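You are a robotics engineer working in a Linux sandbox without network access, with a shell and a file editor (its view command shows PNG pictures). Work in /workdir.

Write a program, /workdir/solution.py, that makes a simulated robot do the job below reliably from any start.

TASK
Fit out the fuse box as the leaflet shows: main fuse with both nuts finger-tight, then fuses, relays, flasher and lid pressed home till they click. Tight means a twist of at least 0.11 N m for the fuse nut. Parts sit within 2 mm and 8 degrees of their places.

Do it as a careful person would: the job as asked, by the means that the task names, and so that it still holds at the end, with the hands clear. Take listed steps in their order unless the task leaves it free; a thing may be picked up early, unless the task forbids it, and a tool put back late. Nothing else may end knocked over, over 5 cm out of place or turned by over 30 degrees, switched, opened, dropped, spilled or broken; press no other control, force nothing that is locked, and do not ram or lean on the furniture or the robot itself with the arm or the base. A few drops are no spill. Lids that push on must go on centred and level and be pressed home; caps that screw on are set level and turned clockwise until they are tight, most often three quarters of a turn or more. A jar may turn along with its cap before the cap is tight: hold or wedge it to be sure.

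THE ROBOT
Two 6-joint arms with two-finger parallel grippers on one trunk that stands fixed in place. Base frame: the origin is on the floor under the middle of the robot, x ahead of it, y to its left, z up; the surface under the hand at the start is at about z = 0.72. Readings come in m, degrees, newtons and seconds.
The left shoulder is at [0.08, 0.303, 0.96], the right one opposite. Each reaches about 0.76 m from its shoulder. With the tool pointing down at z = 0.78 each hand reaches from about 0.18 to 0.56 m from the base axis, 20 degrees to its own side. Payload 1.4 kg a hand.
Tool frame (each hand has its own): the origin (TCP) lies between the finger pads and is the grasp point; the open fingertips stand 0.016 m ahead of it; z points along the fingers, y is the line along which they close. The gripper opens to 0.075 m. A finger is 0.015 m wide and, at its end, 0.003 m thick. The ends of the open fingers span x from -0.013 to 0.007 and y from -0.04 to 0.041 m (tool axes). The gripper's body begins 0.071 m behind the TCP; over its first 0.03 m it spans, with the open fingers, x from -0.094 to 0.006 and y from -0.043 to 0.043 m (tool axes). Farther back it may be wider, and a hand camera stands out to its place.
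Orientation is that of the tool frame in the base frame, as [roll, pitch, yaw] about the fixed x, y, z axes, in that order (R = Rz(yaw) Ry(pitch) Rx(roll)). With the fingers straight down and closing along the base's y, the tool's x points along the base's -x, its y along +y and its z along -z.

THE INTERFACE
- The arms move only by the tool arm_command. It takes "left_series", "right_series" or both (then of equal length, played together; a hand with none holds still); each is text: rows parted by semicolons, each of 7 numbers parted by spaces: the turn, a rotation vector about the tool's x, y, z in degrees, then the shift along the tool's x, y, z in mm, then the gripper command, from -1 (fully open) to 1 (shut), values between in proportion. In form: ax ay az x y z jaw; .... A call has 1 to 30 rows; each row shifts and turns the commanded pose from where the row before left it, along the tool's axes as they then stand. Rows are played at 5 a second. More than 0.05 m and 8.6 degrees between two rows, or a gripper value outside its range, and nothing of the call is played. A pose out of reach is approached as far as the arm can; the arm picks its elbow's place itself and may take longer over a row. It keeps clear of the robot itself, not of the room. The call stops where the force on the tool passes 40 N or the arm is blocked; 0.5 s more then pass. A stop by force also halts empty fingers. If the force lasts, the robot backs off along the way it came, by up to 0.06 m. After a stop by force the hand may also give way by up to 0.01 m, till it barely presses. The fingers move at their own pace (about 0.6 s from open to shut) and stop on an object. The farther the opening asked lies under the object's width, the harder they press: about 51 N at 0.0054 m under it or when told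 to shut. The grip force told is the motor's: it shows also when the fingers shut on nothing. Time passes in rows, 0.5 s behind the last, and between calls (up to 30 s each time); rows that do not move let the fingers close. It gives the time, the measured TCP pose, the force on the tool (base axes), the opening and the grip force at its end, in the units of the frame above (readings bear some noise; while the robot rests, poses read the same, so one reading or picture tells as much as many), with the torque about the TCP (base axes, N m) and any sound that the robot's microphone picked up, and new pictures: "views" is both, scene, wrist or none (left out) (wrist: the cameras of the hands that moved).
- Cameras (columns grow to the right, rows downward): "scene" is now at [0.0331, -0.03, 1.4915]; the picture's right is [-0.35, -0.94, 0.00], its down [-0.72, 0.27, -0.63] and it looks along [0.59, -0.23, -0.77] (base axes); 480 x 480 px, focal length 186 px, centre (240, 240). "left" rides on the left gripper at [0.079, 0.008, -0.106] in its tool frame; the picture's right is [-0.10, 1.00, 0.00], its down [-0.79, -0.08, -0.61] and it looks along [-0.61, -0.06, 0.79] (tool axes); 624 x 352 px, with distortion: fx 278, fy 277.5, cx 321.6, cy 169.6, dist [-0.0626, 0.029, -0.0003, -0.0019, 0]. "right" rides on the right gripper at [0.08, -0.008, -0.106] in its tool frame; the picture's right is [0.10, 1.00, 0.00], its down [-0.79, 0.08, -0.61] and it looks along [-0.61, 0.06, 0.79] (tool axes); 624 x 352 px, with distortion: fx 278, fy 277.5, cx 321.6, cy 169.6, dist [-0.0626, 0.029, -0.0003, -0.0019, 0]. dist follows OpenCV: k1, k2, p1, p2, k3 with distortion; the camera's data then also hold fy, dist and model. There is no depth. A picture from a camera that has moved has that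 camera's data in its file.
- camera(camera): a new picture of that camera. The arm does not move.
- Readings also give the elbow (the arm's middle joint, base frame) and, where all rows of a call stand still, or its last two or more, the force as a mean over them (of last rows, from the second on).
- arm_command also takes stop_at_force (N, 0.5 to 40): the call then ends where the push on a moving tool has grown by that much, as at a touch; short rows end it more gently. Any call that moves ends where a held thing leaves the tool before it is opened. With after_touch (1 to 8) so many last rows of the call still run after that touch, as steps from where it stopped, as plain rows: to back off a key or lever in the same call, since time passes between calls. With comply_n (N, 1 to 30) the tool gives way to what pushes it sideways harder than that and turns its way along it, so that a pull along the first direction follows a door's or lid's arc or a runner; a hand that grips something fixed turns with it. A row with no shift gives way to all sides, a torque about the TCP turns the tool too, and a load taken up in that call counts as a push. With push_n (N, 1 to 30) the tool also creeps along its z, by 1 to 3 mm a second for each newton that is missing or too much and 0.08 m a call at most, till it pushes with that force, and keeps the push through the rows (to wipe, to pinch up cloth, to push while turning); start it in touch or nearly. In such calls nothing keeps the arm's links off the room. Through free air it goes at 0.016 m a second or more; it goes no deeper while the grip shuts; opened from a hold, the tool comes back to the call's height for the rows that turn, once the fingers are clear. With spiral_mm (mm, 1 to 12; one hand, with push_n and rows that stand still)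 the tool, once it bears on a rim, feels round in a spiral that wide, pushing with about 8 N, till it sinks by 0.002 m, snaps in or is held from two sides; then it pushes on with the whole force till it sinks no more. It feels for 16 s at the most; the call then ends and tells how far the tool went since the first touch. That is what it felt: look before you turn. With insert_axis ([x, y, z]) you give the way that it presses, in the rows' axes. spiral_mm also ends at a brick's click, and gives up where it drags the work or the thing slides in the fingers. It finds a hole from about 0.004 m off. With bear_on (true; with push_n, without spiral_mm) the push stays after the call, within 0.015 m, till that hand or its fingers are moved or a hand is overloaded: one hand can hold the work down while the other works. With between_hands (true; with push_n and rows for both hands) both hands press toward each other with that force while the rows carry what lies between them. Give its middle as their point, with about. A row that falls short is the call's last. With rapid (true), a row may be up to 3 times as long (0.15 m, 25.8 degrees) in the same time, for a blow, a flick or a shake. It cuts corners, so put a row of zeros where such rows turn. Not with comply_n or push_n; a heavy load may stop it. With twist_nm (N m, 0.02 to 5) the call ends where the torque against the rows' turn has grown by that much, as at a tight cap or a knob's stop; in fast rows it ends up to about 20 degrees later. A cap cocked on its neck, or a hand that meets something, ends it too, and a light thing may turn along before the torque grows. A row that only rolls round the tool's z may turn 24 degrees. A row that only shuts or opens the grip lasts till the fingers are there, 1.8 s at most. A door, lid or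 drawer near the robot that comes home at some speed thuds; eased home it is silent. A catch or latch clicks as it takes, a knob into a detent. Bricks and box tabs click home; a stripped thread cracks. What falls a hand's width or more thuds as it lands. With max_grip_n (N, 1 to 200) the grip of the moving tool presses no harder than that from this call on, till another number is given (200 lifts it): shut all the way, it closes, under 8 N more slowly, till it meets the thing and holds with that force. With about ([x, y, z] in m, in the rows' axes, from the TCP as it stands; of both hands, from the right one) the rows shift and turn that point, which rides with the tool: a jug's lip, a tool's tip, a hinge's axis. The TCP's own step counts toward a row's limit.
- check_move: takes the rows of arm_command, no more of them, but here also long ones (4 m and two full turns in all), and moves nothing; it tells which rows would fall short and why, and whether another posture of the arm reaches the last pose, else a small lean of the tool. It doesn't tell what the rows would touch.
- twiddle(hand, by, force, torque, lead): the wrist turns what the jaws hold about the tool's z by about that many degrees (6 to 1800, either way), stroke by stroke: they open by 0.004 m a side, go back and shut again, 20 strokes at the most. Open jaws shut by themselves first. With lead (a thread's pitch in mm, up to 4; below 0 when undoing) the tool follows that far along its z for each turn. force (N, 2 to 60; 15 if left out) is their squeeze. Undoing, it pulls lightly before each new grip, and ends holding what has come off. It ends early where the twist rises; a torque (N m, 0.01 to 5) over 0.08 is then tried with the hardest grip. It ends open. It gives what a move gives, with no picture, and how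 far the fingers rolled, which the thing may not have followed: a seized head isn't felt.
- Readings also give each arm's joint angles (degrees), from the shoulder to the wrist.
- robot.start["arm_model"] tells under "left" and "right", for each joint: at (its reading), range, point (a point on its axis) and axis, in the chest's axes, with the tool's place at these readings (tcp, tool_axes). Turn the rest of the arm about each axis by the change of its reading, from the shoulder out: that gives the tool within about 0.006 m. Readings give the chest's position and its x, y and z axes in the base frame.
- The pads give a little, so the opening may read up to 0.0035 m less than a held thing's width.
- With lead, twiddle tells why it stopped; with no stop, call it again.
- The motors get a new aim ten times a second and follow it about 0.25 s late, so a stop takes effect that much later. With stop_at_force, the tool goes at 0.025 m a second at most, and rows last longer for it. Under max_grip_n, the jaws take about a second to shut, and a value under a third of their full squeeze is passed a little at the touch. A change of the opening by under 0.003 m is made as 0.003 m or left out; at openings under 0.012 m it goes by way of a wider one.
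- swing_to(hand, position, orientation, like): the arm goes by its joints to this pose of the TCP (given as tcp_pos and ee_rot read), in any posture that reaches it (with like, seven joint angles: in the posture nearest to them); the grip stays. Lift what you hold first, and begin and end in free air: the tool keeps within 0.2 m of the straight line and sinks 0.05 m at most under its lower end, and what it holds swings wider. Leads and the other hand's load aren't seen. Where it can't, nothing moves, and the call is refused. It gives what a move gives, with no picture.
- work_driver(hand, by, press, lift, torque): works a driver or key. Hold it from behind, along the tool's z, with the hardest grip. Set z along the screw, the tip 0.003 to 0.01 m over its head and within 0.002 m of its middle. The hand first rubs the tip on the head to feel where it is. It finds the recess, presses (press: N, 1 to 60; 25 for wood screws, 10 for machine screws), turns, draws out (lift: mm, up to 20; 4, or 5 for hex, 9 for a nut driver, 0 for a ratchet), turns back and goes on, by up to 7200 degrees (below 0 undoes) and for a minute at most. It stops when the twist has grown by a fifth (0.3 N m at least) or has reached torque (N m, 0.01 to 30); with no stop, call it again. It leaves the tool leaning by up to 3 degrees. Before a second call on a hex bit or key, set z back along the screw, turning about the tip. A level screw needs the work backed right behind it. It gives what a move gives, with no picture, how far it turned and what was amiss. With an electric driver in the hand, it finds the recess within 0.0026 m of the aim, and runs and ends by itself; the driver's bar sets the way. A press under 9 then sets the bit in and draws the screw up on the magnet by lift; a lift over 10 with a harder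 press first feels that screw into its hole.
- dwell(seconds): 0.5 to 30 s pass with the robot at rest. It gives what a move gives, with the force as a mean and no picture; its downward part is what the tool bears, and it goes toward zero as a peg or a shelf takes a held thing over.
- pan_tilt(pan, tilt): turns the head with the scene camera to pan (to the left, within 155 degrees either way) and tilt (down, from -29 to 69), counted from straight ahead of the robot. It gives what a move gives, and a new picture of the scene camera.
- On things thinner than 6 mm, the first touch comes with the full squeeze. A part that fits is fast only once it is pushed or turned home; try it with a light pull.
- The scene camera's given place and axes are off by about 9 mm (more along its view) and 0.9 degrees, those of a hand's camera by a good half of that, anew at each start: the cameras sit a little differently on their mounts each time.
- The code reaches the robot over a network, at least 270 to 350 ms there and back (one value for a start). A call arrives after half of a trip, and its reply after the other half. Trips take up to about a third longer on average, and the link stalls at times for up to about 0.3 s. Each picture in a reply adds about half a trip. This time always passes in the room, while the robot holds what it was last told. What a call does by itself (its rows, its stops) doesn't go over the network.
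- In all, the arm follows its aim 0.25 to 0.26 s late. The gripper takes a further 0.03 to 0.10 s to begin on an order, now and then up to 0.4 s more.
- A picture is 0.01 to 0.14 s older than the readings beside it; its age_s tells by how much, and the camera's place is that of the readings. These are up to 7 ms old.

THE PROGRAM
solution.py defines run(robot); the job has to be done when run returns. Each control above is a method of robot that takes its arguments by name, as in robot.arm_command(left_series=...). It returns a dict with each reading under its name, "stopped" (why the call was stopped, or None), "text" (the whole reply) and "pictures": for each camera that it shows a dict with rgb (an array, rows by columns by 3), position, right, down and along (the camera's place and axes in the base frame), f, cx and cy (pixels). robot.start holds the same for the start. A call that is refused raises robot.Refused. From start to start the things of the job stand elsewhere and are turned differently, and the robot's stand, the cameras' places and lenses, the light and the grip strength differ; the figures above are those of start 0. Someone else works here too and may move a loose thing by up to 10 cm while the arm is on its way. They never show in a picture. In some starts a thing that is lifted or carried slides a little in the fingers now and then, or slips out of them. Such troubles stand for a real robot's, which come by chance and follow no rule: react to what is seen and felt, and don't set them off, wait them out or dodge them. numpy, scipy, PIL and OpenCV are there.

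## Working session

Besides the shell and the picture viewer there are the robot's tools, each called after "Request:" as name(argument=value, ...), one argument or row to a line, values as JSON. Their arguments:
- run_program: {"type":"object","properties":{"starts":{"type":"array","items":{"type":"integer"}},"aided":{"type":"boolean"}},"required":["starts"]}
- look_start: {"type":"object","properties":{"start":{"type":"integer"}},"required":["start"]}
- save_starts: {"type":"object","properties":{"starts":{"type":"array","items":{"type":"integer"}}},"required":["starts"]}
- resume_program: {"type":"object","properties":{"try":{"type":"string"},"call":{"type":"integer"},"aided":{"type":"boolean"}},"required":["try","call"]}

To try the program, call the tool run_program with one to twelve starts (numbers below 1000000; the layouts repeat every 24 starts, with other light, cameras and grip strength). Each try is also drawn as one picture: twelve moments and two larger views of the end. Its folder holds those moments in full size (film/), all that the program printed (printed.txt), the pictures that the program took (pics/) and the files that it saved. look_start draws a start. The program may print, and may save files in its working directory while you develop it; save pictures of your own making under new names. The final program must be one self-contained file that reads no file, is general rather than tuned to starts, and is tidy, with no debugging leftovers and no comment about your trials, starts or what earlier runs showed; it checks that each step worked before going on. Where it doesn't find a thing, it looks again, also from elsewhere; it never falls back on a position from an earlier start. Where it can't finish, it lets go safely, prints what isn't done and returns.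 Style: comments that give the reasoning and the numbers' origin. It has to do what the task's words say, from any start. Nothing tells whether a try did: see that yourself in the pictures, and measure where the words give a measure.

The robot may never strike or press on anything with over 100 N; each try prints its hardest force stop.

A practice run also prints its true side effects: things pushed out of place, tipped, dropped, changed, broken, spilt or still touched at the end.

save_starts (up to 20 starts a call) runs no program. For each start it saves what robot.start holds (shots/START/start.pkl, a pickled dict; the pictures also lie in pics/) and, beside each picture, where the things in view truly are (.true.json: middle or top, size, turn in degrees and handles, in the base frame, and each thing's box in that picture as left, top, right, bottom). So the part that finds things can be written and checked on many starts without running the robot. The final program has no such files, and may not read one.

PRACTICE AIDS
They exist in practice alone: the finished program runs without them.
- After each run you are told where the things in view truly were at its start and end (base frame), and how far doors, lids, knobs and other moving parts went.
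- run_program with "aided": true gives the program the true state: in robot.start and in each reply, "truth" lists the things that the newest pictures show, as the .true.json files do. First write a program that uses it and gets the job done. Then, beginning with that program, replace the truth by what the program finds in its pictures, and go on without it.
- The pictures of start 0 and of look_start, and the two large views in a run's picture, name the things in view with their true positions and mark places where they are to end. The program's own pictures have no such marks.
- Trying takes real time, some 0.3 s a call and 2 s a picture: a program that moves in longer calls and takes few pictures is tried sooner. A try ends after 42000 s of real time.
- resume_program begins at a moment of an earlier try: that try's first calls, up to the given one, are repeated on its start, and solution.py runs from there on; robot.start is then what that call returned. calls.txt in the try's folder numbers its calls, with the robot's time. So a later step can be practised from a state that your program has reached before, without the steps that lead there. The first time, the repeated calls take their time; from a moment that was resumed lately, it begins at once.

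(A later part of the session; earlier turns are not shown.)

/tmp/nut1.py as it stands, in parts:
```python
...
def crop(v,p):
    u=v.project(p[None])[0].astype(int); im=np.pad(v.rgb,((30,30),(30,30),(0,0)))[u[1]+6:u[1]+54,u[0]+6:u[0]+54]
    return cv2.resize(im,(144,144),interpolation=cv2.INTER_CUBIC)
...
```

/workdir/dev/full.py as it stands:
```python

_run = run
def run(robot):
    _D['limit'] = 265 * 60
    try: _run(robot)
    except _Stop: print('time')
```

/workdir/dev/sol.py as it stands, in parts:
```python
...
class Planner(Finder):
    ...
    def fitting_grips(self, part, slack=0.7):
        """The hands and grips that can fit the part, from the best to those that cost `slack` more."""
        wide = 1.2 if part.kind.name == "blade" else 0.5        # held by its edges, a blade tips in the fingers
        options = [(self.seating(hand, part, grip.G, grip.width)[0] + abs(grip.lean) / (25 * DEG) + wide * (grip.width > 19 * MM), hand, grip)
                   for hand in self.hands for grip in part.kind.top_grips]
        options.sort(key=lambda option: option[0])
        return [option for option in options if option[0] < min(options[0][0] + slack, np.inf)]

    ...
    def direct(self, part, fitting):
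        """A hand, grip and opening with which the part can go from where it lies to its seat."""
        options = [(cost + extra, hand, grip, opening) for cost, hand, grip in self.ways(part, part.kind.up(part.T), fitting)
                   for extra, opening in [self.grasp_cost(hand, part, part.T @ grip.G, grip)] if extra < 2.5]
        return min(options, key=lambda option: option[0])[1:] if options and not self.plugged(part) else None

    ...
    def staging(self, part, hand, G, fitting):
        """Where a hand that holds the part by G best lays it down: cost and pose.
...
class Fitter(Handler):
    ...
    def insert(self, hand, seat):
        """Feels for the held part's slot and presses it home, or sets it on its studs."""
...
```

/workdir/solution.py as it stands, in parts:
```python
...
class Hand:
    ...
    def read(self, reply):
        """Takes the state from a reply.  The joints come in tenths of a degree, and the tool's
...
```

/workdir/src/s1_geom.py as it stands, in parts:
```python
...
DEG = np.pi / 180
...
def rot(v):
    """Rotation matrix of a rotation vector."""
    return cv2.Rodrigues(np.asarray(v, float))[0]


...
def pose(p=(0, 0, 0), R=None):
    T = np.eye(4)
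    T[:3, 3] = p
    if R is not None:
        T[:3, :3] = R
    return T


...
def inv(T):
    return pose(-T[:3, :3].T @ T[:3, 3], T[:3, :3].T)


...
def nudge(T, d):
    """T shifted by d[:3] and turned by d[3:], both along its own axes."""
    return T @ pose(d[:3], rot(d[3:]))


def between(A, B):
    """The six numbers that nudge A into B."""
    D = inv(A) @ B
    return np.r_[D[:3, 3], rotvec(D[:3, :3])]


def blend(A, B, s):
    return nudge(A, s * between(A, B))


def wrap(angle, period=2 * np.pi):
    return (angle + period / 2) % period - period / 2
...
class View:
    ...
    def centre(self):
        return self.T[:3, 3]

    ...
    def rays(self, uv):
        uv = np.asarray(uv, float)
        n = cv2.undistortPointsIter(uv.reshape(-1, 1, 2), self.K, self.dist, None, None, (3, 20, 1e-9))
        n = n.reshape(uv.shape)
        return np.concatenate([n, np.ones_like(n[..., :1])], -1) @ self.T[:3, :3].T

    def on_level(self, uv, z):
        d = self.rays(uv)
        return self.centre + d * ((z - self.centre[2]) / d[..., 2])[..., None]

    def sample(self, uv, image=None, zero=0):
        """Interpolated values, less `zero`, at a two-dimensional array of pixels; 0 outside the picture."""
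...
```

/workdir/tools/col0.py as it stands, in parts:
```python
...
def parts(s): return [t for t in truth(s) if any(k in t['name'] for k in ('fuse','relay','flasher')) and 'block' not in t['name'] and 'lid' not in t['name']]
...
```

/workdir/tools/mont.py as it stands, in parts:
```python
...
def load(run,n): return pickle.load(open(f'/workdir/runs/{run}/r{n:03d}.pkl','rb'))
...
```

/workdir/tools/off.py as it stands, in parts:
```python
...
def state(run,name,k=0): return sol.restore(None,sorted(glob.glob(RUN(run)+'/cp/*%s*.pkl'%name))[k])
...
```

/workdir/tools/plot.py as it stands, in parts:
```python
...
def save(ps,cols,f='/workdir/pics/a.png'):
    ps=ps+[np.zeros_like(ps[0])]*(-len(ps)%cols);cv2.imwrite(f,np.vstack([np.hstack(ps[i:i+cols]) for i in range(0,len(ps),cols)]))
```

```bash
cd /workdir; grep -n -A3 'def scene' src/s5_room.py; head -3 src/s1_geom.py
if ! head -1 src/s1_geom.py | grep -q '"""'; then tools/ed dev/full.py <<'E'
sub('s1', '''import contextlib
import copy
''', '''"""Fits out the fuse box in the leaflet's order: main fuse, nuts, cartridge fuses, relays, flasher, blade fuses, lid.

The arms are first calibrated on the print of the box, and the hand cameras then find the parts.  Each part is
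picked up, passed to the other hand if need be, steered to its seat by that print and pressed home till it
clicks; the nuts are turned till they withstand the fingers.  After a mishap the part is looked for anew.
"""
import contextlib
import copy
''')
E
fi
cat > /tmp/t1.py <<'E'
import sys; sys.path.insert(0,'/workdir/tools')
from off import *
for run,k in (('071_start108',1),('071_start108',2),('071_start108',3),('071_start110',3)):
    r=state(run,'again',k); nut=r.parts[1]; F=r.fitting_grips(nut); w=r.direct(nut,F)
    print(run,k,nut.T[:3,3].round(3),nut.T[:3,2].round(2),None if w is None else (w[0].side,w[1].lean/DEG))
    if w:
        hand,grip,o=w; hand.load,hand.grip,hand.opening=nut,inv(grip.G),.014
        hand.grip[:3, :3] = rot(-15 * DEG * Y) @ hand.grip[:3, :3] @ rot(np.pi * X * (hand.grip[0, 2] > 0)); nut.T=pose(nut.T[:3,3])
        c,P=r.staging(nut,hand,inv(hand.grip),F); print(hand.grip[:3,2].round(2),hand.grip[:3,3].round(4),c,None if P is None else (P[:3,3].round(3),P[:3,2].round(2)))
E
cd /tmp && timeout 200 python3 /tmp/t1.py 2>&1 | tail -12
```

```text
181:    def scene(self, pan=0.0, tilt=55.0):
182-        view = View(self.robot.pan_tilt(pan=pan, tilt=tilt)["pictures"]["scene"]); keep_view(view); return view  #DBG
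183-        return View(self.robot.pan_tilt(pan=pan, tilt=tilt)["pictures"]["scene"])
184-
import contextlib
import copy
import functools
071_start108 1 [ 0.35 -0.14  0.73] [0.81 0.59 0.  ] None
071_start108 2 [ 0.32 -0.    0.73] [0.73 0.68 0.  ] None
071_start108 3 [0.3  0.01 0.73] [ 0.42 -0.91  0.  ] ('right', -29.999999999999996)
[-0.71  0.   -0.71] [0.   0.   0.02] 8.881784197001252e-16 (array([0.32, 0.  , 0.72]), array([0., 0., 1.]))
071_start110 3 [0.3  0.   0.73] [-0.88 -0.48  0.  ] ('left', -29.999999999999996)
[-0.71  0.   -0.71] [0.   0.   0.02] 8.465450562766819e-16 (array([0.32, 0.  , 0.72]), array([0., 0., 1.]))
```

```bash
cd /workdir; tools/build final; cp solution.py dev/final_072.py; rm -rf /tmp/src_072; cp -r src /tmp/src_072; python3 -c "
import ast,builtins,importlib.util,sys
src=open('solution.py').read(); t=ast.parse(src)
spec=importlib.util.spec_from_file_location('s','solution.py'); m=importlib.util.module_from_spec(spec); spec.loader.exec_module(m)
import symtable
def walk(s):
    for y in s.get_symbols():
        if y.is_global() and y.is_referenced() and not hasattr(m,y.get_name()) and not hasattr(builtins,y.get_name()): print('UNDEFINED',s.get_name(),y.get_name())
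        if s.get_type()=='function' and y.is_local() and not y.is_referenced() and not y.is_parameter() and y.get_name() not in ('_','.0') and not any(y.get_name() in [z.get_name() for z in c.get_symbols()] for c in s.get_children()): print('unused',s.get_name(),y.get_name())
    for c in s.get_children(): walk(c)
walk(symtable.symtable(src,'s','exec'))
import re
for n in ast.walk(t):
    if isinstance(n,(ast.FunctionDef,ast.ClassDef)) and len(re.findall(r'\b'+n.name+r'\b',src))<2 and not n.name.startswith('__'): print('never used',n.name)
for n in re.findall(r'^([A-Z_0-9]+) =',src,re.M):
    if len(re.findall(r'\b'+n+r'\b',src))<2: print('const unused',n)
"; grep -n 'DBG\|log(\|shot(\|checkpoint\|open(\|truth\|pickle' solution.py | grep -v 'np.log('; grep -n -i '#.*\(start [0-9]\|run [0-9]\|trial\|earlier\)' solution.py; wc -l solution.py; head -8 solution.py; df -h /workdir | tail -1; free -m | head -2; pgrep -fa python | head
```

```text
UNDEFINED top k
UNDEFINED top x
UNDEFINED top y
UNDEFINED top white
UNDEFINED top at
UNDEFINED top stud
UNDEFINED top s
UNDEFINED top colour
UNDEFINED top z
unused fill skin
unused finger_solids tip
unused finger_solids waist
unused finger_solids root
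unused gripper_points fingers
unused misfit box
unused visible_edges eye
unused fit_edges uv
unused fit_edges across
unused match_edges directions
unused alignment uv
unused read_print match
unused read_print bar
unused bodies held
unused bodies under
unused gleam spots
unused hollow rim
unused hollow size
unused fit_resting k
unused lid_candidates ground
unused lid_candidates ring
unused close_looks near
unused confirm checked
unused fitting_grips wide
unused dragging skin
unused raking radius
unused raking tip
unused move useless
unused insert correction
never used blend
never used on_level
2712 solution.py
"""Fits out the fuse box in the leaflet's order: main fuse, nuts, cartridge fuses, relays, flasher, blade fuses, lid.

The arms are first calibrated on the print of the box, and the hand cameras then find the parts.  Each part is
picked up, passed to the other hand if need be, steered to its seat by that print and pressed home till it
clicks; the nuts are turned till they withstand the fingers.  After a mishap the part is looked for anew.
"""
import contextlib
import copy
/dev/vda        252G  8.7G   73G  11% /
               total        used        free      shared  buff/cache   available
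Mem:            3984         459        3375          13         435        3525
```

```bash
cd /workdir; python3 - <<'E'
p='src/s1_geom.py'; s=open(p).read()
a='''def blend(A, B, s):
    return nudge(A, s * between(A, B))


'''
b='''    def on_level(self, uv, z):
        d = self.rays(uv)
        return self.centre + d * ((z - self.centre[2]) / d[..., 2])[..., None]

'''
assert a in s and b in s
s=s.replace(a,'').replace(b,''.join(l+'  #DBG\n' for l in b.splitlines()))
open(p,'w').write(s)
E
tools/build final; grep -c 'blend\|on_level\|DBG' solution.py; python3 -c "import solution; print('ok')"; cp solution.py dev/final_072.py; rm -rf /tmp/src_072; cp -r src /tmp/src_072
```

```text
0
ok
```

Request:
run_program(
  starts=[118,119,120,121,122,123,124,125,126,127],
  aided=false,
)

```text
start 118: the program ran to its end; ended at 4743 s after 2237 calls; force stops 1, the hardest at 40 N; side effects: none; picture: runs/072_start118/film.png
truly, at the start (base frame, m): main fuse middle [0.224, 0.024, 0.726], turned 57.0 degrees; ten amp fuse middle [0.57, -0.251, 0.722], turned -32.0 degrees; fifteen amp fuse middle [0.338, -0.022, 0.722], turned -140.0 degrees; twenty amp fuse middle [0.475, -0.465, 0.722], turned -148.0 degrees; ten amp fuse middle [0.595, -0.095, 0.722], turned 60.0 degrees; thirty amp fuse middle [0.633, -0.113, 0.722], turned 119.0 degrees; fifteen amp fuse middle [0.571, 0.006, 0.722], turned -166.0 degrees; five amp fuse middle [0.342, -0.103, 0.722], turned 107.0 degrees; twenty amp fuse middle [0.433, -0.514, 0.722], turned -10.0 degrees; horn relay middle [0.569, -0.302, 0.734], turned -109.0 degrees; fan relay middle [0.305, -0.159, 0.734], turned 149.0 degrees; pump relay middle [0.281, -0.348, 0.734], turned -21.0 degrees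; flasher unit middle [0.203, -0.16, 0.734], turned -82.0 degrees; cartridge fuse middle [0.546, -0.388, 0.726], turned -159.0 degrees; fuse nut middle [0.273, -0.033, 0.725], turned -172.0 degrees; fuse nut middle [0.314, 0.028, 0.725], turned 15.0 degrees
truly, at the end (base frame, m): main fuse middle [0.449, -0.109, 0.757], turned -99.0 degrees; ten amp fuse middle [0.424, 0.01, 0.751], turned 81.0 degrees; fifteen amp fuse middle [0.421, -0.01, 0.751], turned 81.0 degrees; twenty amp fuse middle [0.417, -0.029, 0.751], turned -99.0 degrees; ten amp fuse middle [0.414, -0.049, 0.751], turned 81.0 degrees; thirty amp fuse middle [0.411, -0.069, 0.751], turned 81.0 degrees; fifteen amp fuse middle [0.408, -0.089, 0.751], turned 81.0 degrees; five amp fuse middle [0.404, -0.108, 0.751], turned 81.0 degrees; twenty amp fuse middle [0.401, -0.128, 0.751], turned 81.0 degrees; horn relay middle [0.51, -0.004, 0.755], turned -99.0 degrees; fan relay middle [0.502, -0.05, 0.755], turned -99.0 degrees; pump relay middle [0.495, -0.097, 0.755], turned -99.0 degrees; flasher unit middle [0.488, -0.142, 0.756], turned -99.0 degrees; cartridge fuse middle [0.468, 0.007, 0.747], turned -99.0 degrees; cartridge fuse middle [0.462, -0.03, 0.747], turned -99.0 degrees; fuse nut middle [0.445, -0.133, 0.758], turned 161.0 degrees
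Trouble: the left hand missed the fan relay.
The fuse box is fitted out.

start 119: the program ran to its end; ended at 5017 s after 2320 calls; force stops 0; side effects: none; picture: runs/072_start119/film.png
truly, at the start (base frame, m): main fuse middle [0.301, 0.059, 0.726], turned -132.0 degrees; ten amp fuse middle [0.478, -0.374, 0.739], turned 13.0 degrees; fifteen amp fuse middle [0.396, -0.464, 0.722], turned 49.0 degrees; twenty amp fuse middle [0.677, -0.311, 0.722], turned 1.0 degrees; ten amp fuse middle [0.669, -0.123, 0.722], turned -98.0 degrees; thirty amp fuse middle [0.368, -0.101, 0.722], turned -70.0 degrees; fifteen amp fuse middle [0.276, -0.352, 0.722], turned -159.0 degrees; five amp fuse middle [0.46, -0.199, 0.722], turned 135.0 degrees; twenty amp fuse middle [0.534, -0.159, 0.729], turned -144.0 degrees; horn relay middle [0.29, -0.131, 0.734], turned -68.0 degrees; fan relay middle [0.585, -0.166, 0.734], turned -179.0 degrees; pump relay middle [0.595, -0.054, 0.734], turned 87.0 degrees; flasher unit middle [0.356, -0.293, 0.734], turned -135.0 degrees; cartridge fuse middle [0.421, -0.359, 0.726], turned 124.0 degrees; cartridge fuse middle [0.716, -0.182, 0.726], turned -158.0 degrees; fuse nut middle [0.554, 0.089, 0.725], turned -52.0 degrees
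truly, at the end (base frame, m): main fuse middle [0.484, -0.101, 0.757], turned -77.0 degrees; ten amp fuse middle [0.429, -0.059, 0.751], turned 103.0 degrees; fifteen amp fuse middle [0.439, -0.098, 0.751], turned 103.0 degrees; twenty amp fuse middle [0.424, -0.04, 0.751], turned 103.0 degrees; ten amp fuse middle [0.415, -0.001, 0.751], turned -77.0 degrees; thirty amp fuse middle [0.434, -0.079, 0.751], turned 103.0 degrees; fifteen amp fuse middle [0.42, -0.02, 0.751], turned -77.0 degrees; five amp fuse middle [0.443, -0.118, 0.751], turned 103.0 degrees; twenty amp fuse middle [0.447, -0.137, 0.751], turned 103.0 degrees; horn relay middle [0.5, 0.019, 0.755], turned -77.0 degrees; fan relay middle [0.511, -0.027, 0.755], turned -77.0 degrees; pump relay middle [0.522, -0.072, 0.755], turned -77.0 degrees; cartridge fuse middle [0.457, 0.013, 0.747], turned -77.0 degrees; cartridge fuse middle [0.466, -0.024, 0.747], turned -77.0 degrees; fuse nut middle [0.478, -0.076, 0.758], turned -103.0 degrees; fuse box lid middle [0.474, -0.059, 0.772], turned -77.0 degrees
Trouble: the right nut or the block is not where it was.
The fuse box is fitted out.

start 120: the program ran to its end; ended at 5917 s after 2752 calls; force stops 0; side effects: none; picture: runs/072_start120/film.png
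truly, at the start (base frame, m): main fuse middle [0.423, 0.042, 0.726], turned 75.0 degrees; ten amp fuse middle [0.687, -0.377, 0.722], turned -41.0 degrees; fifteen amp fuse middle [0.418, -0.273, 0.722], turned -97.0 degrees; twenty amp fuse middle [0.669, -0.528, 0.722], turned -92.0 degrees; ten amp fuse middle [0.311, -0.423, 0.722], turned 39.0 degrees; thirty amp fuse middle [0.712, -0.108, 0.722], turned -74.0 degrees; fifteen amp fuse middle [0.568, -0.592, 0.722], turned 131.0 degrees; five amp fuse middle [0.674, -0.088, 0.722], turned 121.0 degrees; twenty amp fuse middle [0.314, -0.214, 0.722], turned -153.0 degrees; horn relay middle [0.728, -0.453, 0.734], turned 116.0 degrees; fan relay middle [0.699, -0.28, 0.734], turned -164.0 degrees; pump relay middle [0.415, -0.172, 0.734], turned -63.0 degrees; flasher unit middle [0.475, -0.566, 0.734], turned -99.0 degrees; cartridge fuse middle [0.368, -0.269, 0.726], turned 63.0 degrees; cartridge fuse middle [0.677, -0.597, 0.726], turned 82.0 degrees; fuse nut middle [0.445, -0.114, 0.725], turned -123.0 degrees
truly, at the end (base frame, m): main fuse middle [0.544, -0.228, 0.757], turned 79.0 degrees; ten amp fuse middle [0.51, -0.168, 0.751], turned 80.0 degrees; twenty amp fuse middle [0.496, -0.247, 0.751], turned 80.0 degrees; thirty amp fuse middle [0.507, -0.188, 0.751], turned 80.0 degrees; fifteen amp fuse middle [0.503, -0.207, 0.751], turned 80.0 degrees; five amp fuse middle [0.499, -0.227, 0.751], turned 80.0 degrees; horn relay middle [0.606, -0.124, 0.755], turned -100.0 degrees; fan relay middle [0.598, -0.17, 0.755], turned -100.0 degrees; pump relay middle [0.59, -0.217, 0.755], turned -100.0 degrees; flasher unit middle [0.582, -0.262, 0.756], turned 79.0 degrees; cartridge fuse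 middle [0.558, -0.15, 0.747], turned -101.0 degrees; fuse nut middle [0.549, -0.203, 0.758], turned -148.0 degrees; fuse nut middle [0.54, -0.252, 0.758], turned -155.0 degrees; fuse box lid middle [0.552, -0.186, 0.772], turned 80.0 degrees; fuse block middle [0.517, -0.438, 0.728], turned -100.0 degrees; short lead boot middle [0.596, 0.477, 0.728], turned 170.0 degrees
Trouble: the horn relay may be held the wrong way round.
Trouble: the left arm was stopped: stopped in row 11 (left hand): the held thing left the tool; the commanded pose is now the measured one.
Trouble: the left arm was stopped: stopped in row 9 (left hand): the held thing left the tool; the commanded pose is now the measured one.
Trouble: the right arm was stopped: stopped in row 6 (right hand): the held thing left the tool; the commanded pose is now the measured one.
Trouble: the left arm was stopped: stopped in row 8 (left hand): the held thing left the tool; the commanded pose is now the measured one.
The fuse box is fitted out.

start 121: the program ran to its end; ended at 5938 s after 2810 calls; force stops 0; side effects: none; picture: runs/072_start121/film.png
truly, at the start (base frame, m): main fuse middle [0.469, 0.251, 0.726], turned -153.0 degrees; fifteen amp fuse middle [0.381, -0.269, 0.722], turned 156.0 degrees; ten amp fuse middle [0.333, 0.048, 0.722], turned -12.0 degrees; thirty amp fuse middle [0.694, -0.231, 0.722], turned 144.0 degrees; fifteen amp fuse middle [0.747, -0.249, 0.722], turned -111.0 degrees; five amp fuse middle [0.58, -0.317, 0.722], turned -49.0 degrees; twenty amp fuse middle [0.364, 0.1, 0.722], turned 54.0 degrees; horn relay middle [0.621, -0.177, 0.734], turned -87.0 degrees; fan relay middle [0.266, -0.015, 0.734], turned -11.0 degrees; pump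 relay middle [0.594, 0.151, 0.734], turned 130.0 degrees; flasher unit middle [0.373, -0.047, 0.734], turned -52.0 degrees; cartridge fuse middle [0.375, -0.155, 0.726], turned 41.0 degrees; cartridge fuse middle [0.473, -0.346, 0.726], turned 12.0 degrees; fuse nut middle [0.592, 0.038, 0.725], turned -134.0 degrees; fuse nut middle [0.367, 0.197, 0.725], turned 120.0 degrees; fuse box lid middle [0.527, 0.455, 0.749], turned 1.0 degrees
truly, at the end (base frame, m): main fuse middle [0.482, 0.045, 0.757], turned 92.0 degrees; ten amp fuse middle [0.435, 0.097, 0.751], turned -87.0 degrees; fifteen amp fuse middle [0.433, 0.136, 0.751], turned -87.0 degrees; twenty amp fuse middle [0.439, 0.017, 0.751], turned -87.0 degrees; ten amp fuse middle [0.432, 0.156, 0.751], turned -87.0 degrees; thirty amp fuse middle [0.436, 0.077, 0.751], turned -87.0 degrees; fifteen amp fuse middle [0.438, 0.057, 0.751], turned -87.0 degrees; five amp fuse middle [0.438, 0.037, 0.751], turned -87.0 degrees; twenty amp fuse middle [0.434, 0.117, 0.751], turned -87.0 degrees; horn relay middle [0.518, 0.161, 0.755], turned -87.0 degrees; fan relay middle [0.521, 0.114, 0.755], turned -87.0 degrees; pump relay middle [0.524, 0.067, 0.755], turned -87.0 degrees; flasher unit middle [0.527, 0.021, 0.756], turned 96.0 degrees; cartridge fuse middle [0.476, 0.163, 0.747], turned -88.0 degrees; cartridge fuse middle [0.478, 0.125, 0.747], turned 93.0 degrees; fuse nut middle [0.481, 0.071, 0.758], turned 73.0 degrees
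Trouble: the 30 A cartridge did not click.
Trouble: the 30 A cartridge did not go in.
The fuse box is fitted out.

start 122: the program ran to its end; ended at 5533 s after 2611 calls; force stops 1, the hardest at 40 N; side effects: none; picture: runs/072_start122/film.png
truly, at the start (base frame, m): main fuse middle [0.479, 0.305, 0.726], turned 67.0 degrees; ten amp fuse middle [0.57, -0.134, 0.722], turned -86.0 degrees; fifteen amp fuse middle [0.3, -0.262, 0.722], turned -134.0 degrees; twenty amp fuse middle [0.609, 0.004, 0.722], turned -73.0 degrees; ten amp fuse middle [0.336, -0.318, 0.722], turned 149.0 degrees; thirty amp fuse middle [0.398, 0.034, 0.722], turned -42.0 degrees; fifteen amp fuse middle [0.304, -0.055, 0.722], turned 6.0 degrees; five amp fuse middle [0.341, -0.098, 0.722], turned 133.0 degrees; twenty amp fuse middle [0.389, -0.133, 0.722], turned 143.0 degrees; horn relay middle [0.531, -0.439, 0.734], turned 36.0 degrees; fan relay middle [0.243, -0.285, 0.734], turned 75.0 degrees; pump relay middle [0.274, -0.203, 0.734], turned 77.0 degrees; flasher unit middle [0.485, -0.127, 0.734], turned -113.0 degrees; cartridge fuse middle [0.389, -0.018, 0.726], turned -27.0 degrees; cartridge fuse middle [0.61, -0.046, 0.726], turned 123.0 degrees; fuse nut middle [0.274, 0.115, 0.725], turned 129.0 degrees
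truly, at the end (base frame, m): main fuse middle [0.498, -0.041, 0.757], turned 79.0 degrees; ten amp fuse middle [0.465, 0.02, 0.751], turned -101.0 degrees; fifteen amp fuse middle [0.457, -0.019, 0.751], turned -101.0 degrees; twenty amp fuse middle [0.45, -0.058, 0.751], turned 79.0 degrees; ten amp fuse middle [0.477, 0.079, 0.751], turned 79.0 degrees; thirty amp fuse middle [0.462, 0.001, 0.751], turned -101.0 degrees; fifteen amp fuse middle [0.473, 0.06, 0.751], turned -101.0 degrees; five amp fuse middle [0.453, -0.038, 0.751], turned 79.0 degrees; twenty amp fuse middle [0.469, 0.04, 0.751], turned -101.0 degrees; horn relay middle [0.562, 0.063, 0.755], turned -101.0 degrees; fan relay middle [0.553, 0.016, 0.755], turned -101.0 degrees; pump relay middle [0.544, -0.03, 0.755], turned -101.0 degrees; flasher unit middle [0.535, -0.075, 0.756], turned 80.0 degrees; cartridge fuse middle [0.521, 0.075, 0.747], turned -101.0 degrees; cartridge fuse middle [0.513, 0.037, 0.747], turned -101.0 degrees; fuse nut middle [0.503, -0.016, 0.758], turned 64.0 degrees
Trouble: the fingers missed the 20 A fuse of slot 8.
Trouble: the right arm was stopped: stopped in row 6 (right hand): the held thing left the tool; the commanded pose is now the measured one.
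Trouble: the fan relay may be held the wrong way round.
The fuse box is fitted out.

start 123: the program ran to its end; ended at 5256 s after 2517 calls; force stops 0; side effects: none; picture: runs/072_start123/film.png
truly, at the start (base frame, m): main fuse middle [0.268, 0.255, 0.726], turned -102.0 degrees; ten amp fuse middle [0.617, -0.233, 0.722], turned -136.0 degrees; fifteen amp fuse middle [0.625, -0.338, 0.722], turned 114.0 degrees; twenty amp fuse middle [0.619, -0.176, 0.722], turned -163.0 degrees; ten amp fuse middle [0.451, -0.165, 0.726], turned 90.0 degrees; thirty amp fuse middle [0.36, -0.146, 0.722], turned -64.0 degrees; fifteen amp fuse middle [0.297, -0.241, 0.722], turned -12.0 degrees; horn relay middle [0.353, -0.421, 0.734], turned -37.0 degrees; fan relay middle [0.613, 0.019, 0.734], turned 42.0 degrees; pump relay middle [0.609, -0.049, 0.734], turned 36.0 degrees; flasher unit middle [0.304, -0.076, 0.734], turned -170.0 degrees; cartridge fuse middle [0.5, -0.442, 0.726], turned 111.0 degrees; cartridge fuse middle [0.651, -0.425, 0.726], turned -102.0 degrees; fuse nut middle [0.347, 0.01, 0.725], turned -167.0 degrees; fuse nut middle [0.257, -0.081, 0.725], turned -115.0 degrees; fuse box lid middle [0.527, 0.196, 0.749], turned 75.0 degrees
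truly, at the end (base frame, m): main fuse middle [0.476, -0.094, 0.757], turned -93.0 degrees; ten amp fuse middle [0.436, -0.038, 0.751], turned 86.0 degrees; fifteen amp fuse middle [0.433, -0.077, 0.751], turned 86.0 degrees; twenty amp fuse middle [0.429, -0.117, 0.751], turned 86.0 degrees; ten amp fuse middle [0.44, 0.022, 0.751], turned -94.0 degrees; thirty amp fuse middle [0.434, -0.057, 0.751], turned 86.0 degrees; fifteen amp fuse middle [0.439, 0.002, 0.751], turned 86.0 degrees; five amp fuse middle [0.431, -0.097, 0.751], turned 86.0 degrees; twenty amp fuse middle [0.437, -0.018, 0.751], turned 86.0 degrees; horn relay middle [0.527, 0.016, 0.755], turned -94.0 degrees; fan relay middle [0.523, -0.031, 0.755], turned -94.0 degrees; pump relay middle [0.52, -0.078, 0.755], turned -94.0 degrees; flasher unit middle [0.516, -0.124, 0.756], turned -94.0 degrees; cartridge fuse middle [0.484, 0.023, 0.747], turned -95.0 degrees; cartridge fuse middle [0.481, -0.015, 0.747], turned -95.0 degrees; fuse nut middle [0.478, -0.069, 0.758], turned 180.0 degrees
The fuse box is fitted out.

start 124: the program ran to its end; ended at 4594 s after 2193 calls; force stops 0; side effects: none; picture: runs/072_start124/film.png
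truly, at the start (base frame, m): main fuse middle [0.287, 0.334, 0.726], turned -20.0 degrees; ten amp fuse middle [0.289, 0.04, 0.722], turned 79.0 degrees; fifteen amp fuse middle [0.221, -0.149, 0.722], turned -150.0 degrees; twenty amp fuse middle [0.66, -0.144, 0.722], turned 133.0 degrees; ten amp fuse middle [0.537, -0.106, 0.722], turned -80.0 degrees; thirty amp fuse middle [0.365, 0.134, 0.722], turned 130.0 degrees; fifteen amp fuse middle [0.318, -0.234, 0.722], turned 129.0 degrees; five amp fuse middle [0.415, -0.37, 0.722], turned 156.0 degrees; twenty amp fuse middle [0.305, -0.176, 0.722], turned 99.0 degrees; horn relay middle [0.579, -0.269, 0.734], turned 42.0 degrees; fan relay middle [0.307, -0.102, 0.734], turned -176.0 degrees; pump relay middle [0.483, -0.43, 0.734], turned -65.0 degrees; flasher unit middle [0.609, 0.039, 0.734], turned 100.0 degrees; cartridge fuse middle [0.57, -0.022, 0.726], turned 63.0 degrees; cartridge fuse middle [0.35, -0.008, 0.726], turned 149.0 degrees; fuse nut middle [0.372, 0.244, 0.725], turned -70.0 degrees
truly, at the end (base frame, m): main fuse middle [0.469, -0.003, 0.757], turned -101.0 degrees; ten amp fuse middle [0.435, 0.057, 0.751], turned -99.0 degrees; fifteen amp fuse middle [0.441, 0.097, 0.751], turned -99.0 degrees; twenty amp fuse middle [0.421, -0.021, 0.751], turned 81.0 degrees; ten amp fuse middle [0.445, 0.117, 0.751], turned -99.0 degrees; thirty amp fuse middle [0.431, 0.038, 0.752], turned 81.0 degrees; fifteen amp fuse middle [0.428, 0.018, 0.751], turned -99.0 degrees; five amp fuse middle [0.424, -0.002, 0.751], turned -99.0 degrees; twenty amp fuse middle [0.437, 0.077, 0.751], turned -99.0 degrees; horn relay middle [0.53, 0.102, 0.755], turned -100.0 degrees; fan relay middle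 [0.522, 0.056, 0.755], turned -99.0 degrees; pump relay middle [0.515, 0.009, 0.755], turned -100.0 degrees; flasher unit middle [0.507, -0.036, 0.756], turned -99.0 degrees; cartridge fuse middle [0.488, 0.113, 0.747], turned 80.0 degrees; cartridge fuse middle [0.482, 0.076, 0.747], turned 79.0 degrees; fuse nut middle [0.473, 0.023, 0.758], turned 115.0 degrees
The fuse box is fitted out.

start 125: the program ran to its end; ended at 5067 s after 2428 calls; force stops 1, the hardest at 40 N; side effects: none; picture: runs/072_start125/film.png
truly, at the start (base frame, m): main fuse middle [0.367, 0.21, 0.726], turned 35.0 degrees; ten amp fuse middle [0.377, -0.076, 0.722], turned 37.0 degrees; fifteen amp fuse middle [0.613, -0.09, 0.722], turned 98.0 degrees; twenty amp fuse middle [0.309, -0.254, 0.722], turned 107.0 degrees; ten amp fuse middle [0.623, -0.134, 0.722], turned 75.0 degrees; thirty amp fuse middle [0.346, -0.017, 0.722], turned -69.0 degrees; fifteen amp fuse middle [0.513, -0.388, 0.722], turned 54.0 degrees; five amp fuse middle [0.263, -0.136, 0.722], turned 107.0 degrees; twenty amp fuse middle [0.579, -0.354, 0.722], turned 54.0 degrees; horn relay middle [0.268, -0.308, 0.734], turned 99.0 degrees; fan relay middle [0.38, 0.037, 0.734], turned 89.0 degrees; pump relay middle [0.632, -0.015, 0.734], turned 119.0 degrees; flasher unit middle [0.317, -0.125, 0.734], turned 177.0 degrees; cartridge fuse middle [0.255, -0.256, 0.726], turned 68.0 degrees; cartridge fuse middle [0.394, 0.082, 0.726], turned 97.0 degrees; fuse nut middle [0.391, 0.403, 0.725], turned -76.0 degrees
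truly, at the end (base frame, m): main fuse middle [0.51, -0.027, 0.757], turned 78.0 degrees; ten amp fuse middle [0.478, 0.034, 0.751], turned 78.0 degrees; fifteen amp fuse middle [0.47, -0.005, 0.751], turned 78.0 degrees; twenty amp fuse middle [0.482, 0.054, 0.751], turned -102.0 degrees; ten amp fuse middle [0.49, 0.093, 0.751], turned -102.0 degrees; thirty amp fuse middle [0.474, 0.015, 0.751], turned -102.0 degrees; fifteen amp fuse middle [0.486, 0.074, 0.751], turned -102.0 degrees; five amp fuse middle [0.465, -0.024, 0.752], turned 78.0 degrees; twenty amp fuse middle [0.461, -0.044, 0.751], turned -102.0 degrees; horn relay middle [0.575, 0.075, 0.755], turned -102.0 degrees; fan relay middle [0.565, 0.029, 0.755], turned -102.0 degrees; pump relay middle [0.556, -0.017, 0.755], turned -102.0 degrees; flasher unit middle [0.546, -0.062, 0.756], turned -105.0 degrees; cartridge fuse middle [0.534, 0.088, 0.747], turned -102.0 degrees; cartridge fuse middle [0.526, 0.051, 0.747], turned -102.0 degrees; fuse nut middle [0.515, -0.002, 0.758], turned -116.0 degrees
Trouble: the right nut or the block is not where it was.
The fuse box is fitted out.

start 126: the program ran to its end; ended at 4440 s after 2106 calls; force stops 0; side effects: none; picture: runs/072_start126/film.png
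truly, at the start (base frame, m): main fuse middle [0.308, 0.297, 0.726], turned 177.0 degrees; fifteen amp fuse middle [0.624, -0.208, 0.722], turned -118.0 degrees; twenty amp fuse middle [0.632, 0.095, 0.722], turned 103.0 degrees; ten amp fuse middle [0.297, -0.085, 0.722], turned -36.0 degrees; thirty amp fuse middle [0.565, -0.24, 0.722], turned -7.0 degrees; fifteen amp fuse middle [0.643, -0.113, 0.722], turned -107.0 degrees; five amp fuse middle [0.523, 0.022, 0.722], turned -38.0 degrees; twenty amp fuse middle [0.275, 0.063, 0.722], turned 8.0 degrees; horn relay middle [0.37, -0.259, 0.734], turned 6.0 degrees; fan relay middle [0.258, 0.113, 0.734], turned -31.0 degrees; pump relay middle [0.619, -0.274, 0.734], turned -111.0 degrees; flasher unit middle [0.24, 0.009, 0.734], turned -146.0 degrees; cartridge fuse middle [0.567, 0.046, 0.726], turned -84.0 degrees; cartridge fuse middle [0.46, -0.259, 0.726], turned -179.0 degrees; fuse nut middle [0.54, 0.162, 0.725], turned 129.0 degrees; fuse nut middle [0.291, 0.238, 0.725], turned 128.0 degrees
truly, at the end (base frame, m): main fuse middle [0.449, 0.104, 0.757], turned 97.0 degrees; ten amp fuse middle [0.39, 0.211, 0.751], turned -83.0 degrees; fifteen amp fuse middle [0.393, 0.191, 0.751], turned -83.0 degrees; twenty amp fuse middle [0.408, 0.072, 0.751], turned 97.0 degrees; ten amp fuse middle [0.398, 0.152, 0.751], turned 97.0 degrees; thirty amp fuse middle [0.401, 0.132, 0.751], turned 98.0 degrees; fifteen amp fuse middle [0.403, 0.112, 0.751], turned 97.0 degrees; five amp fuse middle [0.406, 0.092, 0.751], turned 97.0 degrees; twenty amp fuse middle [0.395, 0.172, 0.751], turned -83.0 degrees; horn relay middle [0.476, 0.222, 0.755], turned -82.0 degrees; fan relay middle [0.483, 0.176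, 0.755], turned -82.0 degrees; pump relay middle [0.489, 0.129, 0.755], turned -82.0 degrees; flasher unit middle [0.495, 0.084, 0.756], turned 100.0 degrees; cartridge fuse middle [0.434, 0.221, 0.747], turned 98.0 degrees; cartridge fuse middle [0.438, 0.183, 0.747], turned 98.0 degrees; fuse nut middle [0.445, 0.13, 0.758], turned 174.0 degrees
Trouble: the 10 A fuse of slot 4 or the block is not where it was.
The fuse box is fitted out.

start 127: the program ran to its end; ended at 5221 s after 2445 calls; force stops 0; side effects: none; picture: runs/072_start127/film.png
truly, at the start (base frame, m): main fuse middle [0.426, 0.167, 0.726], turned 49.0 degrees; ten amp fuse middle [0.594, -0.263, 0.722], turned -3.0 degrees; fifteen amp fuse middle [0.593, -0.115, 0.722], turned 14.0 degrees; twenty amp fuse middle [0.566, -0.175, 0.722], turned 174.0 degrees; ten amp fuse middle [0.243, -0.072, 0.722], turned -109.0 degrees; thirty amp fuse middle [0.466, -0.185, 0.722], turned 79.0 degrees; fifteen amp fuse middle [0.287, -0.033, 0.722], turned -17.0 degrees; five amp fuse middle [0.575, -0.303, 0.722], turned -120.0 degrees; twenty amp fuse middle [0.34, -0.044, 0.722], turned -145.0 degrees; horn relay middle [0.268, -0.388, 0.734], turned 152.0 degrees; fan relay middle [0.356, 0.004, 0.734], turned 76.0 degrees; pump relay middle [0.664, -0.446, 0.734], turned -153.0 degrees; flasher unit middle [0.64, -0.129, 0.734], turned -2.0 degrees; cartridge fuse middle [0.567, -0.367, 0.726], turned -125.0 degrees; cartridge fuse middle [0.5, 0.071, 0.73], turned 59.0 degrees; fuse nut middle [0.581, 0.088, 0.725], turned -8.0 degrees
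truly, at the end (base frame, m): main fuse middle [0.476, -0.088, 0.757], turned 81.0 degrees; ten amp fuse middle [0.441, -0.028, 0.751], turned 81.0 degrees; fifteen amp fuse middle [0.435, -0.067, 0.751], turned 81.0 degrees; twenty amp fuse middle [0.429, -0.107, 0.751], turned 81.0 degrees; ten amp fuse middle [0.45, 0.031, 0.751], turned -99.0 degrees; thirty amp fuse middle [0.438, -0.048, 0.751], turned -99.0 degrees; fifteen amp fuse middle [0.447, 0.012, 0.751], turned -99.0 degrees; five amp fuse middle [0.432, -0.087, 0.751], turned 81.0 degrees; twenty amp fuse middle [0.444, -0.008, 0.751], turned 81.0 degrees; horn relay middle [0.536, 0.018, 0.755], turned -99.0 degrees; fan relay middle [0.529, -0.028, 0.755], turned -99.0 degrees; pump relay middle [0.522, -0.075, 0.755], turned -98.0 degrees; flasher unit middle [0.515, -0.12, 0.756], turned -101.0 degrees; cartridge fuse middle [0.495, 0.029, 0.747], turned -99.0 degrees; cartridge fuse middle [0.489, -0.009, 0.747], turned -98.0 degrees; fuse nut middle [0.473, -0.112, 0.758], turned -47.0 degrees
The fuse box is fitted out.
```

```bash
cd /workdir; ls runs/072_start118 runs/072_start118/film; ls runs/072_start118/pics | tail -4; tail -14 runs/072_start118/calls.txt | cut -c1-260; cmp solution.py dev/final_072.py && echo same
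```

```text
runs/072_start118:
calls.txt
film
film.png
pics
printed.txt
solution.py

runs/072_start118/film:
00_0s.png
01_80s.png
02_237s.png
03_474s.png
04_829s.png
05_1141s.png
06_1728s.png
07_2360s.png
08_2898s.png
09_3383s.png
10_4159s.png
11_4743s.png
995_left.json
995_left.png
998_left.json
998_left.png
2217 4718.5 s arm_command
2218 4721.3 s arm_command
2219 4722.6 s arm_command
2220 4723.7 s arm_command
2221 4726.5 s arm_command
2222 4728.2 s arm_command
2223 4729.2 s arm_command
2224 4731.0 s arm_command
2225 4733.2 s arm_command
2226 4734.3 s arm_command
2227 4735.9 s arm_command
2228 4736.9 s arm_command
2229 4738.3 s arm_command
2230 4742.5 s arm_command
same
```

View /workdir/runs/072_start121/film.png

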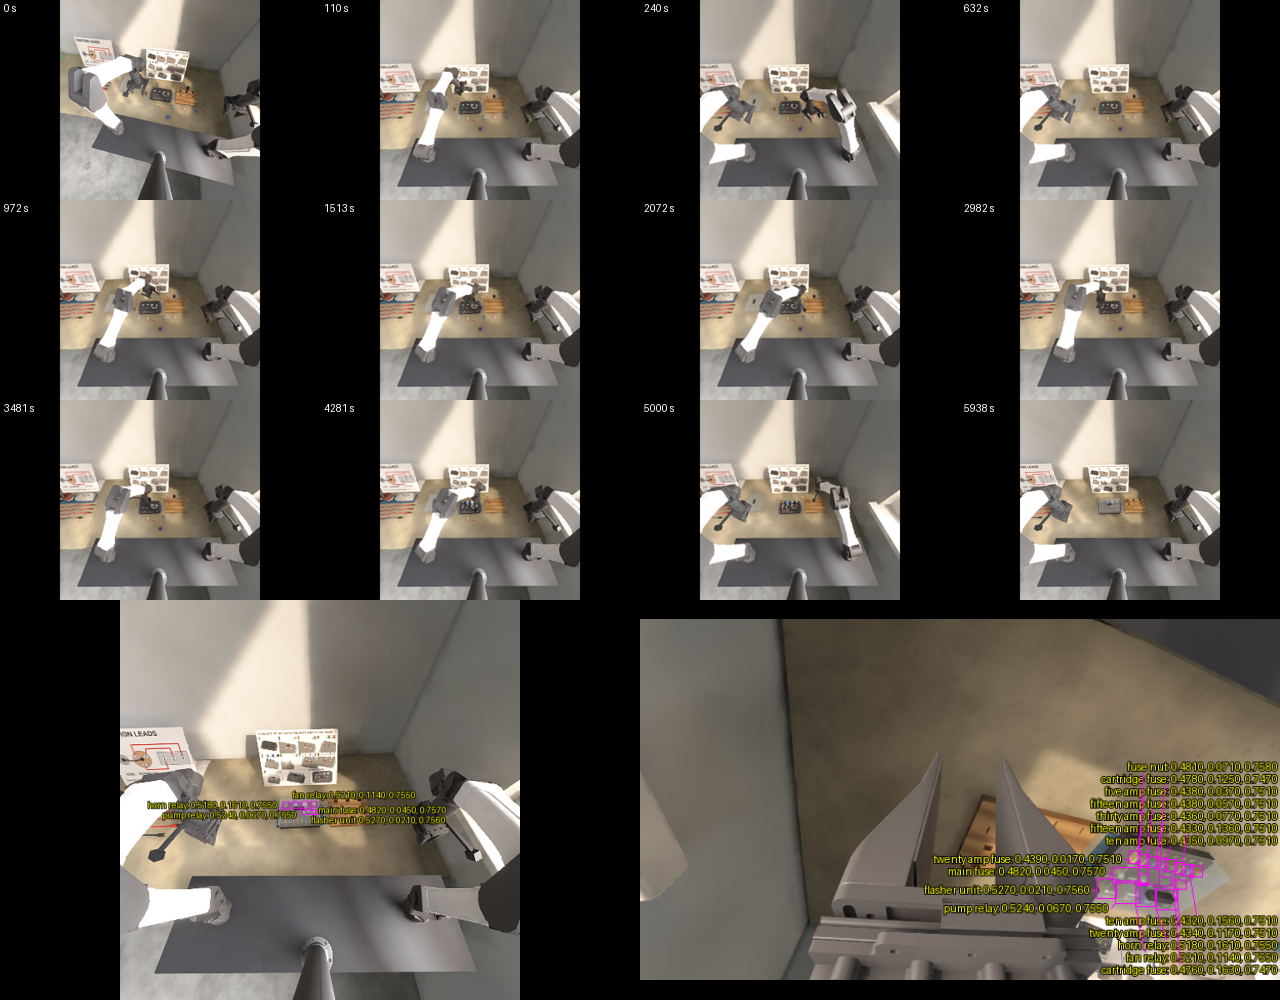

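```bash
cd /workdir; cat > /tmp/m.py <<'E'
import glob,json,re,cv2,numpy as np
from PIL import Image,ImageDraw
box={118:(.47,-.07),119:(.474,-.059),120:(.552,-.186),121:(.48,.088),122:(.506,0),123:(.479,-.051),124:(.476,.04),125:(.519,.015),126:(.443,.147),127:(.483,-.045)}
A=Image.new('RGB',(4*400,5*260)); B=Image.new('RGB',(3*624,4*352))
for i,s in enumerate(box):
    d='runs/072_start%d/'%s; F=sorted(glob.glob(d+'film/*.png'))
    P=sorted(glob.glob(d+'pics/*.png'),key=lambda f:int(re.findall(r'/(\d+)_[a-z]+\.png',f)[0]))
    sc=[p for p in P if 'scene' in p][1]; c=json.load(open(sc[:-3]+'json'))
    v=np.array([box[s][0],box[s][1]-.12,.74])-c['position']; u=240+c['f']*(v@c['right'])/(v@c['along']); w=240+c['f']*(v@c['down'])/(v@c['along'])
    for k,f in enumerate((sc,F[-1])):
        im=Image.open(f).convert('RGB').crop((int(u-66),int(w-43),int(u+67),int(w+43))).resize((400,260),Image.BICUBIC); ImageDraw.Draw(im).text((4,4),'%d %s'%(s,('start','end')[k]),fill='red')
        A.paste(im,((i%2*2+k)*400,i//2*260))
    im=Image.open(P[-1]).convert('RGB'); ImageDraw.Draw(im).text((4,4),'%d %s'%(s,P[-1].split('/')[-1]),fill='red'); B.paste(im,(i%3*624,i//3*352)); print(s,len(P),P[-1])
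A.save('pics/a.png'); B.save('pics/b.png')
E
python3 /tmp/m.py
```

```text
118 607 runs/072_start118/pics/2312_right.png
119 627 runs/072_start119/pics/2396_right.png
120 678 runs/072_start120/pics/2830_right.png
121 822 runs/072_start121/pics/2888_left.png
122 816 runs/072_start122/pics/2690_left.png
123 718 runs/072_start123/pics/2593_right.png
124 653 runs/072_start124/pics/2268_left.png
125 753 runs/072_start125/pics/2504_left.png
126 558 runs/072_start126/pics/2180_left.png
127 722 runs/072_start127/pics/2521_left.png
```

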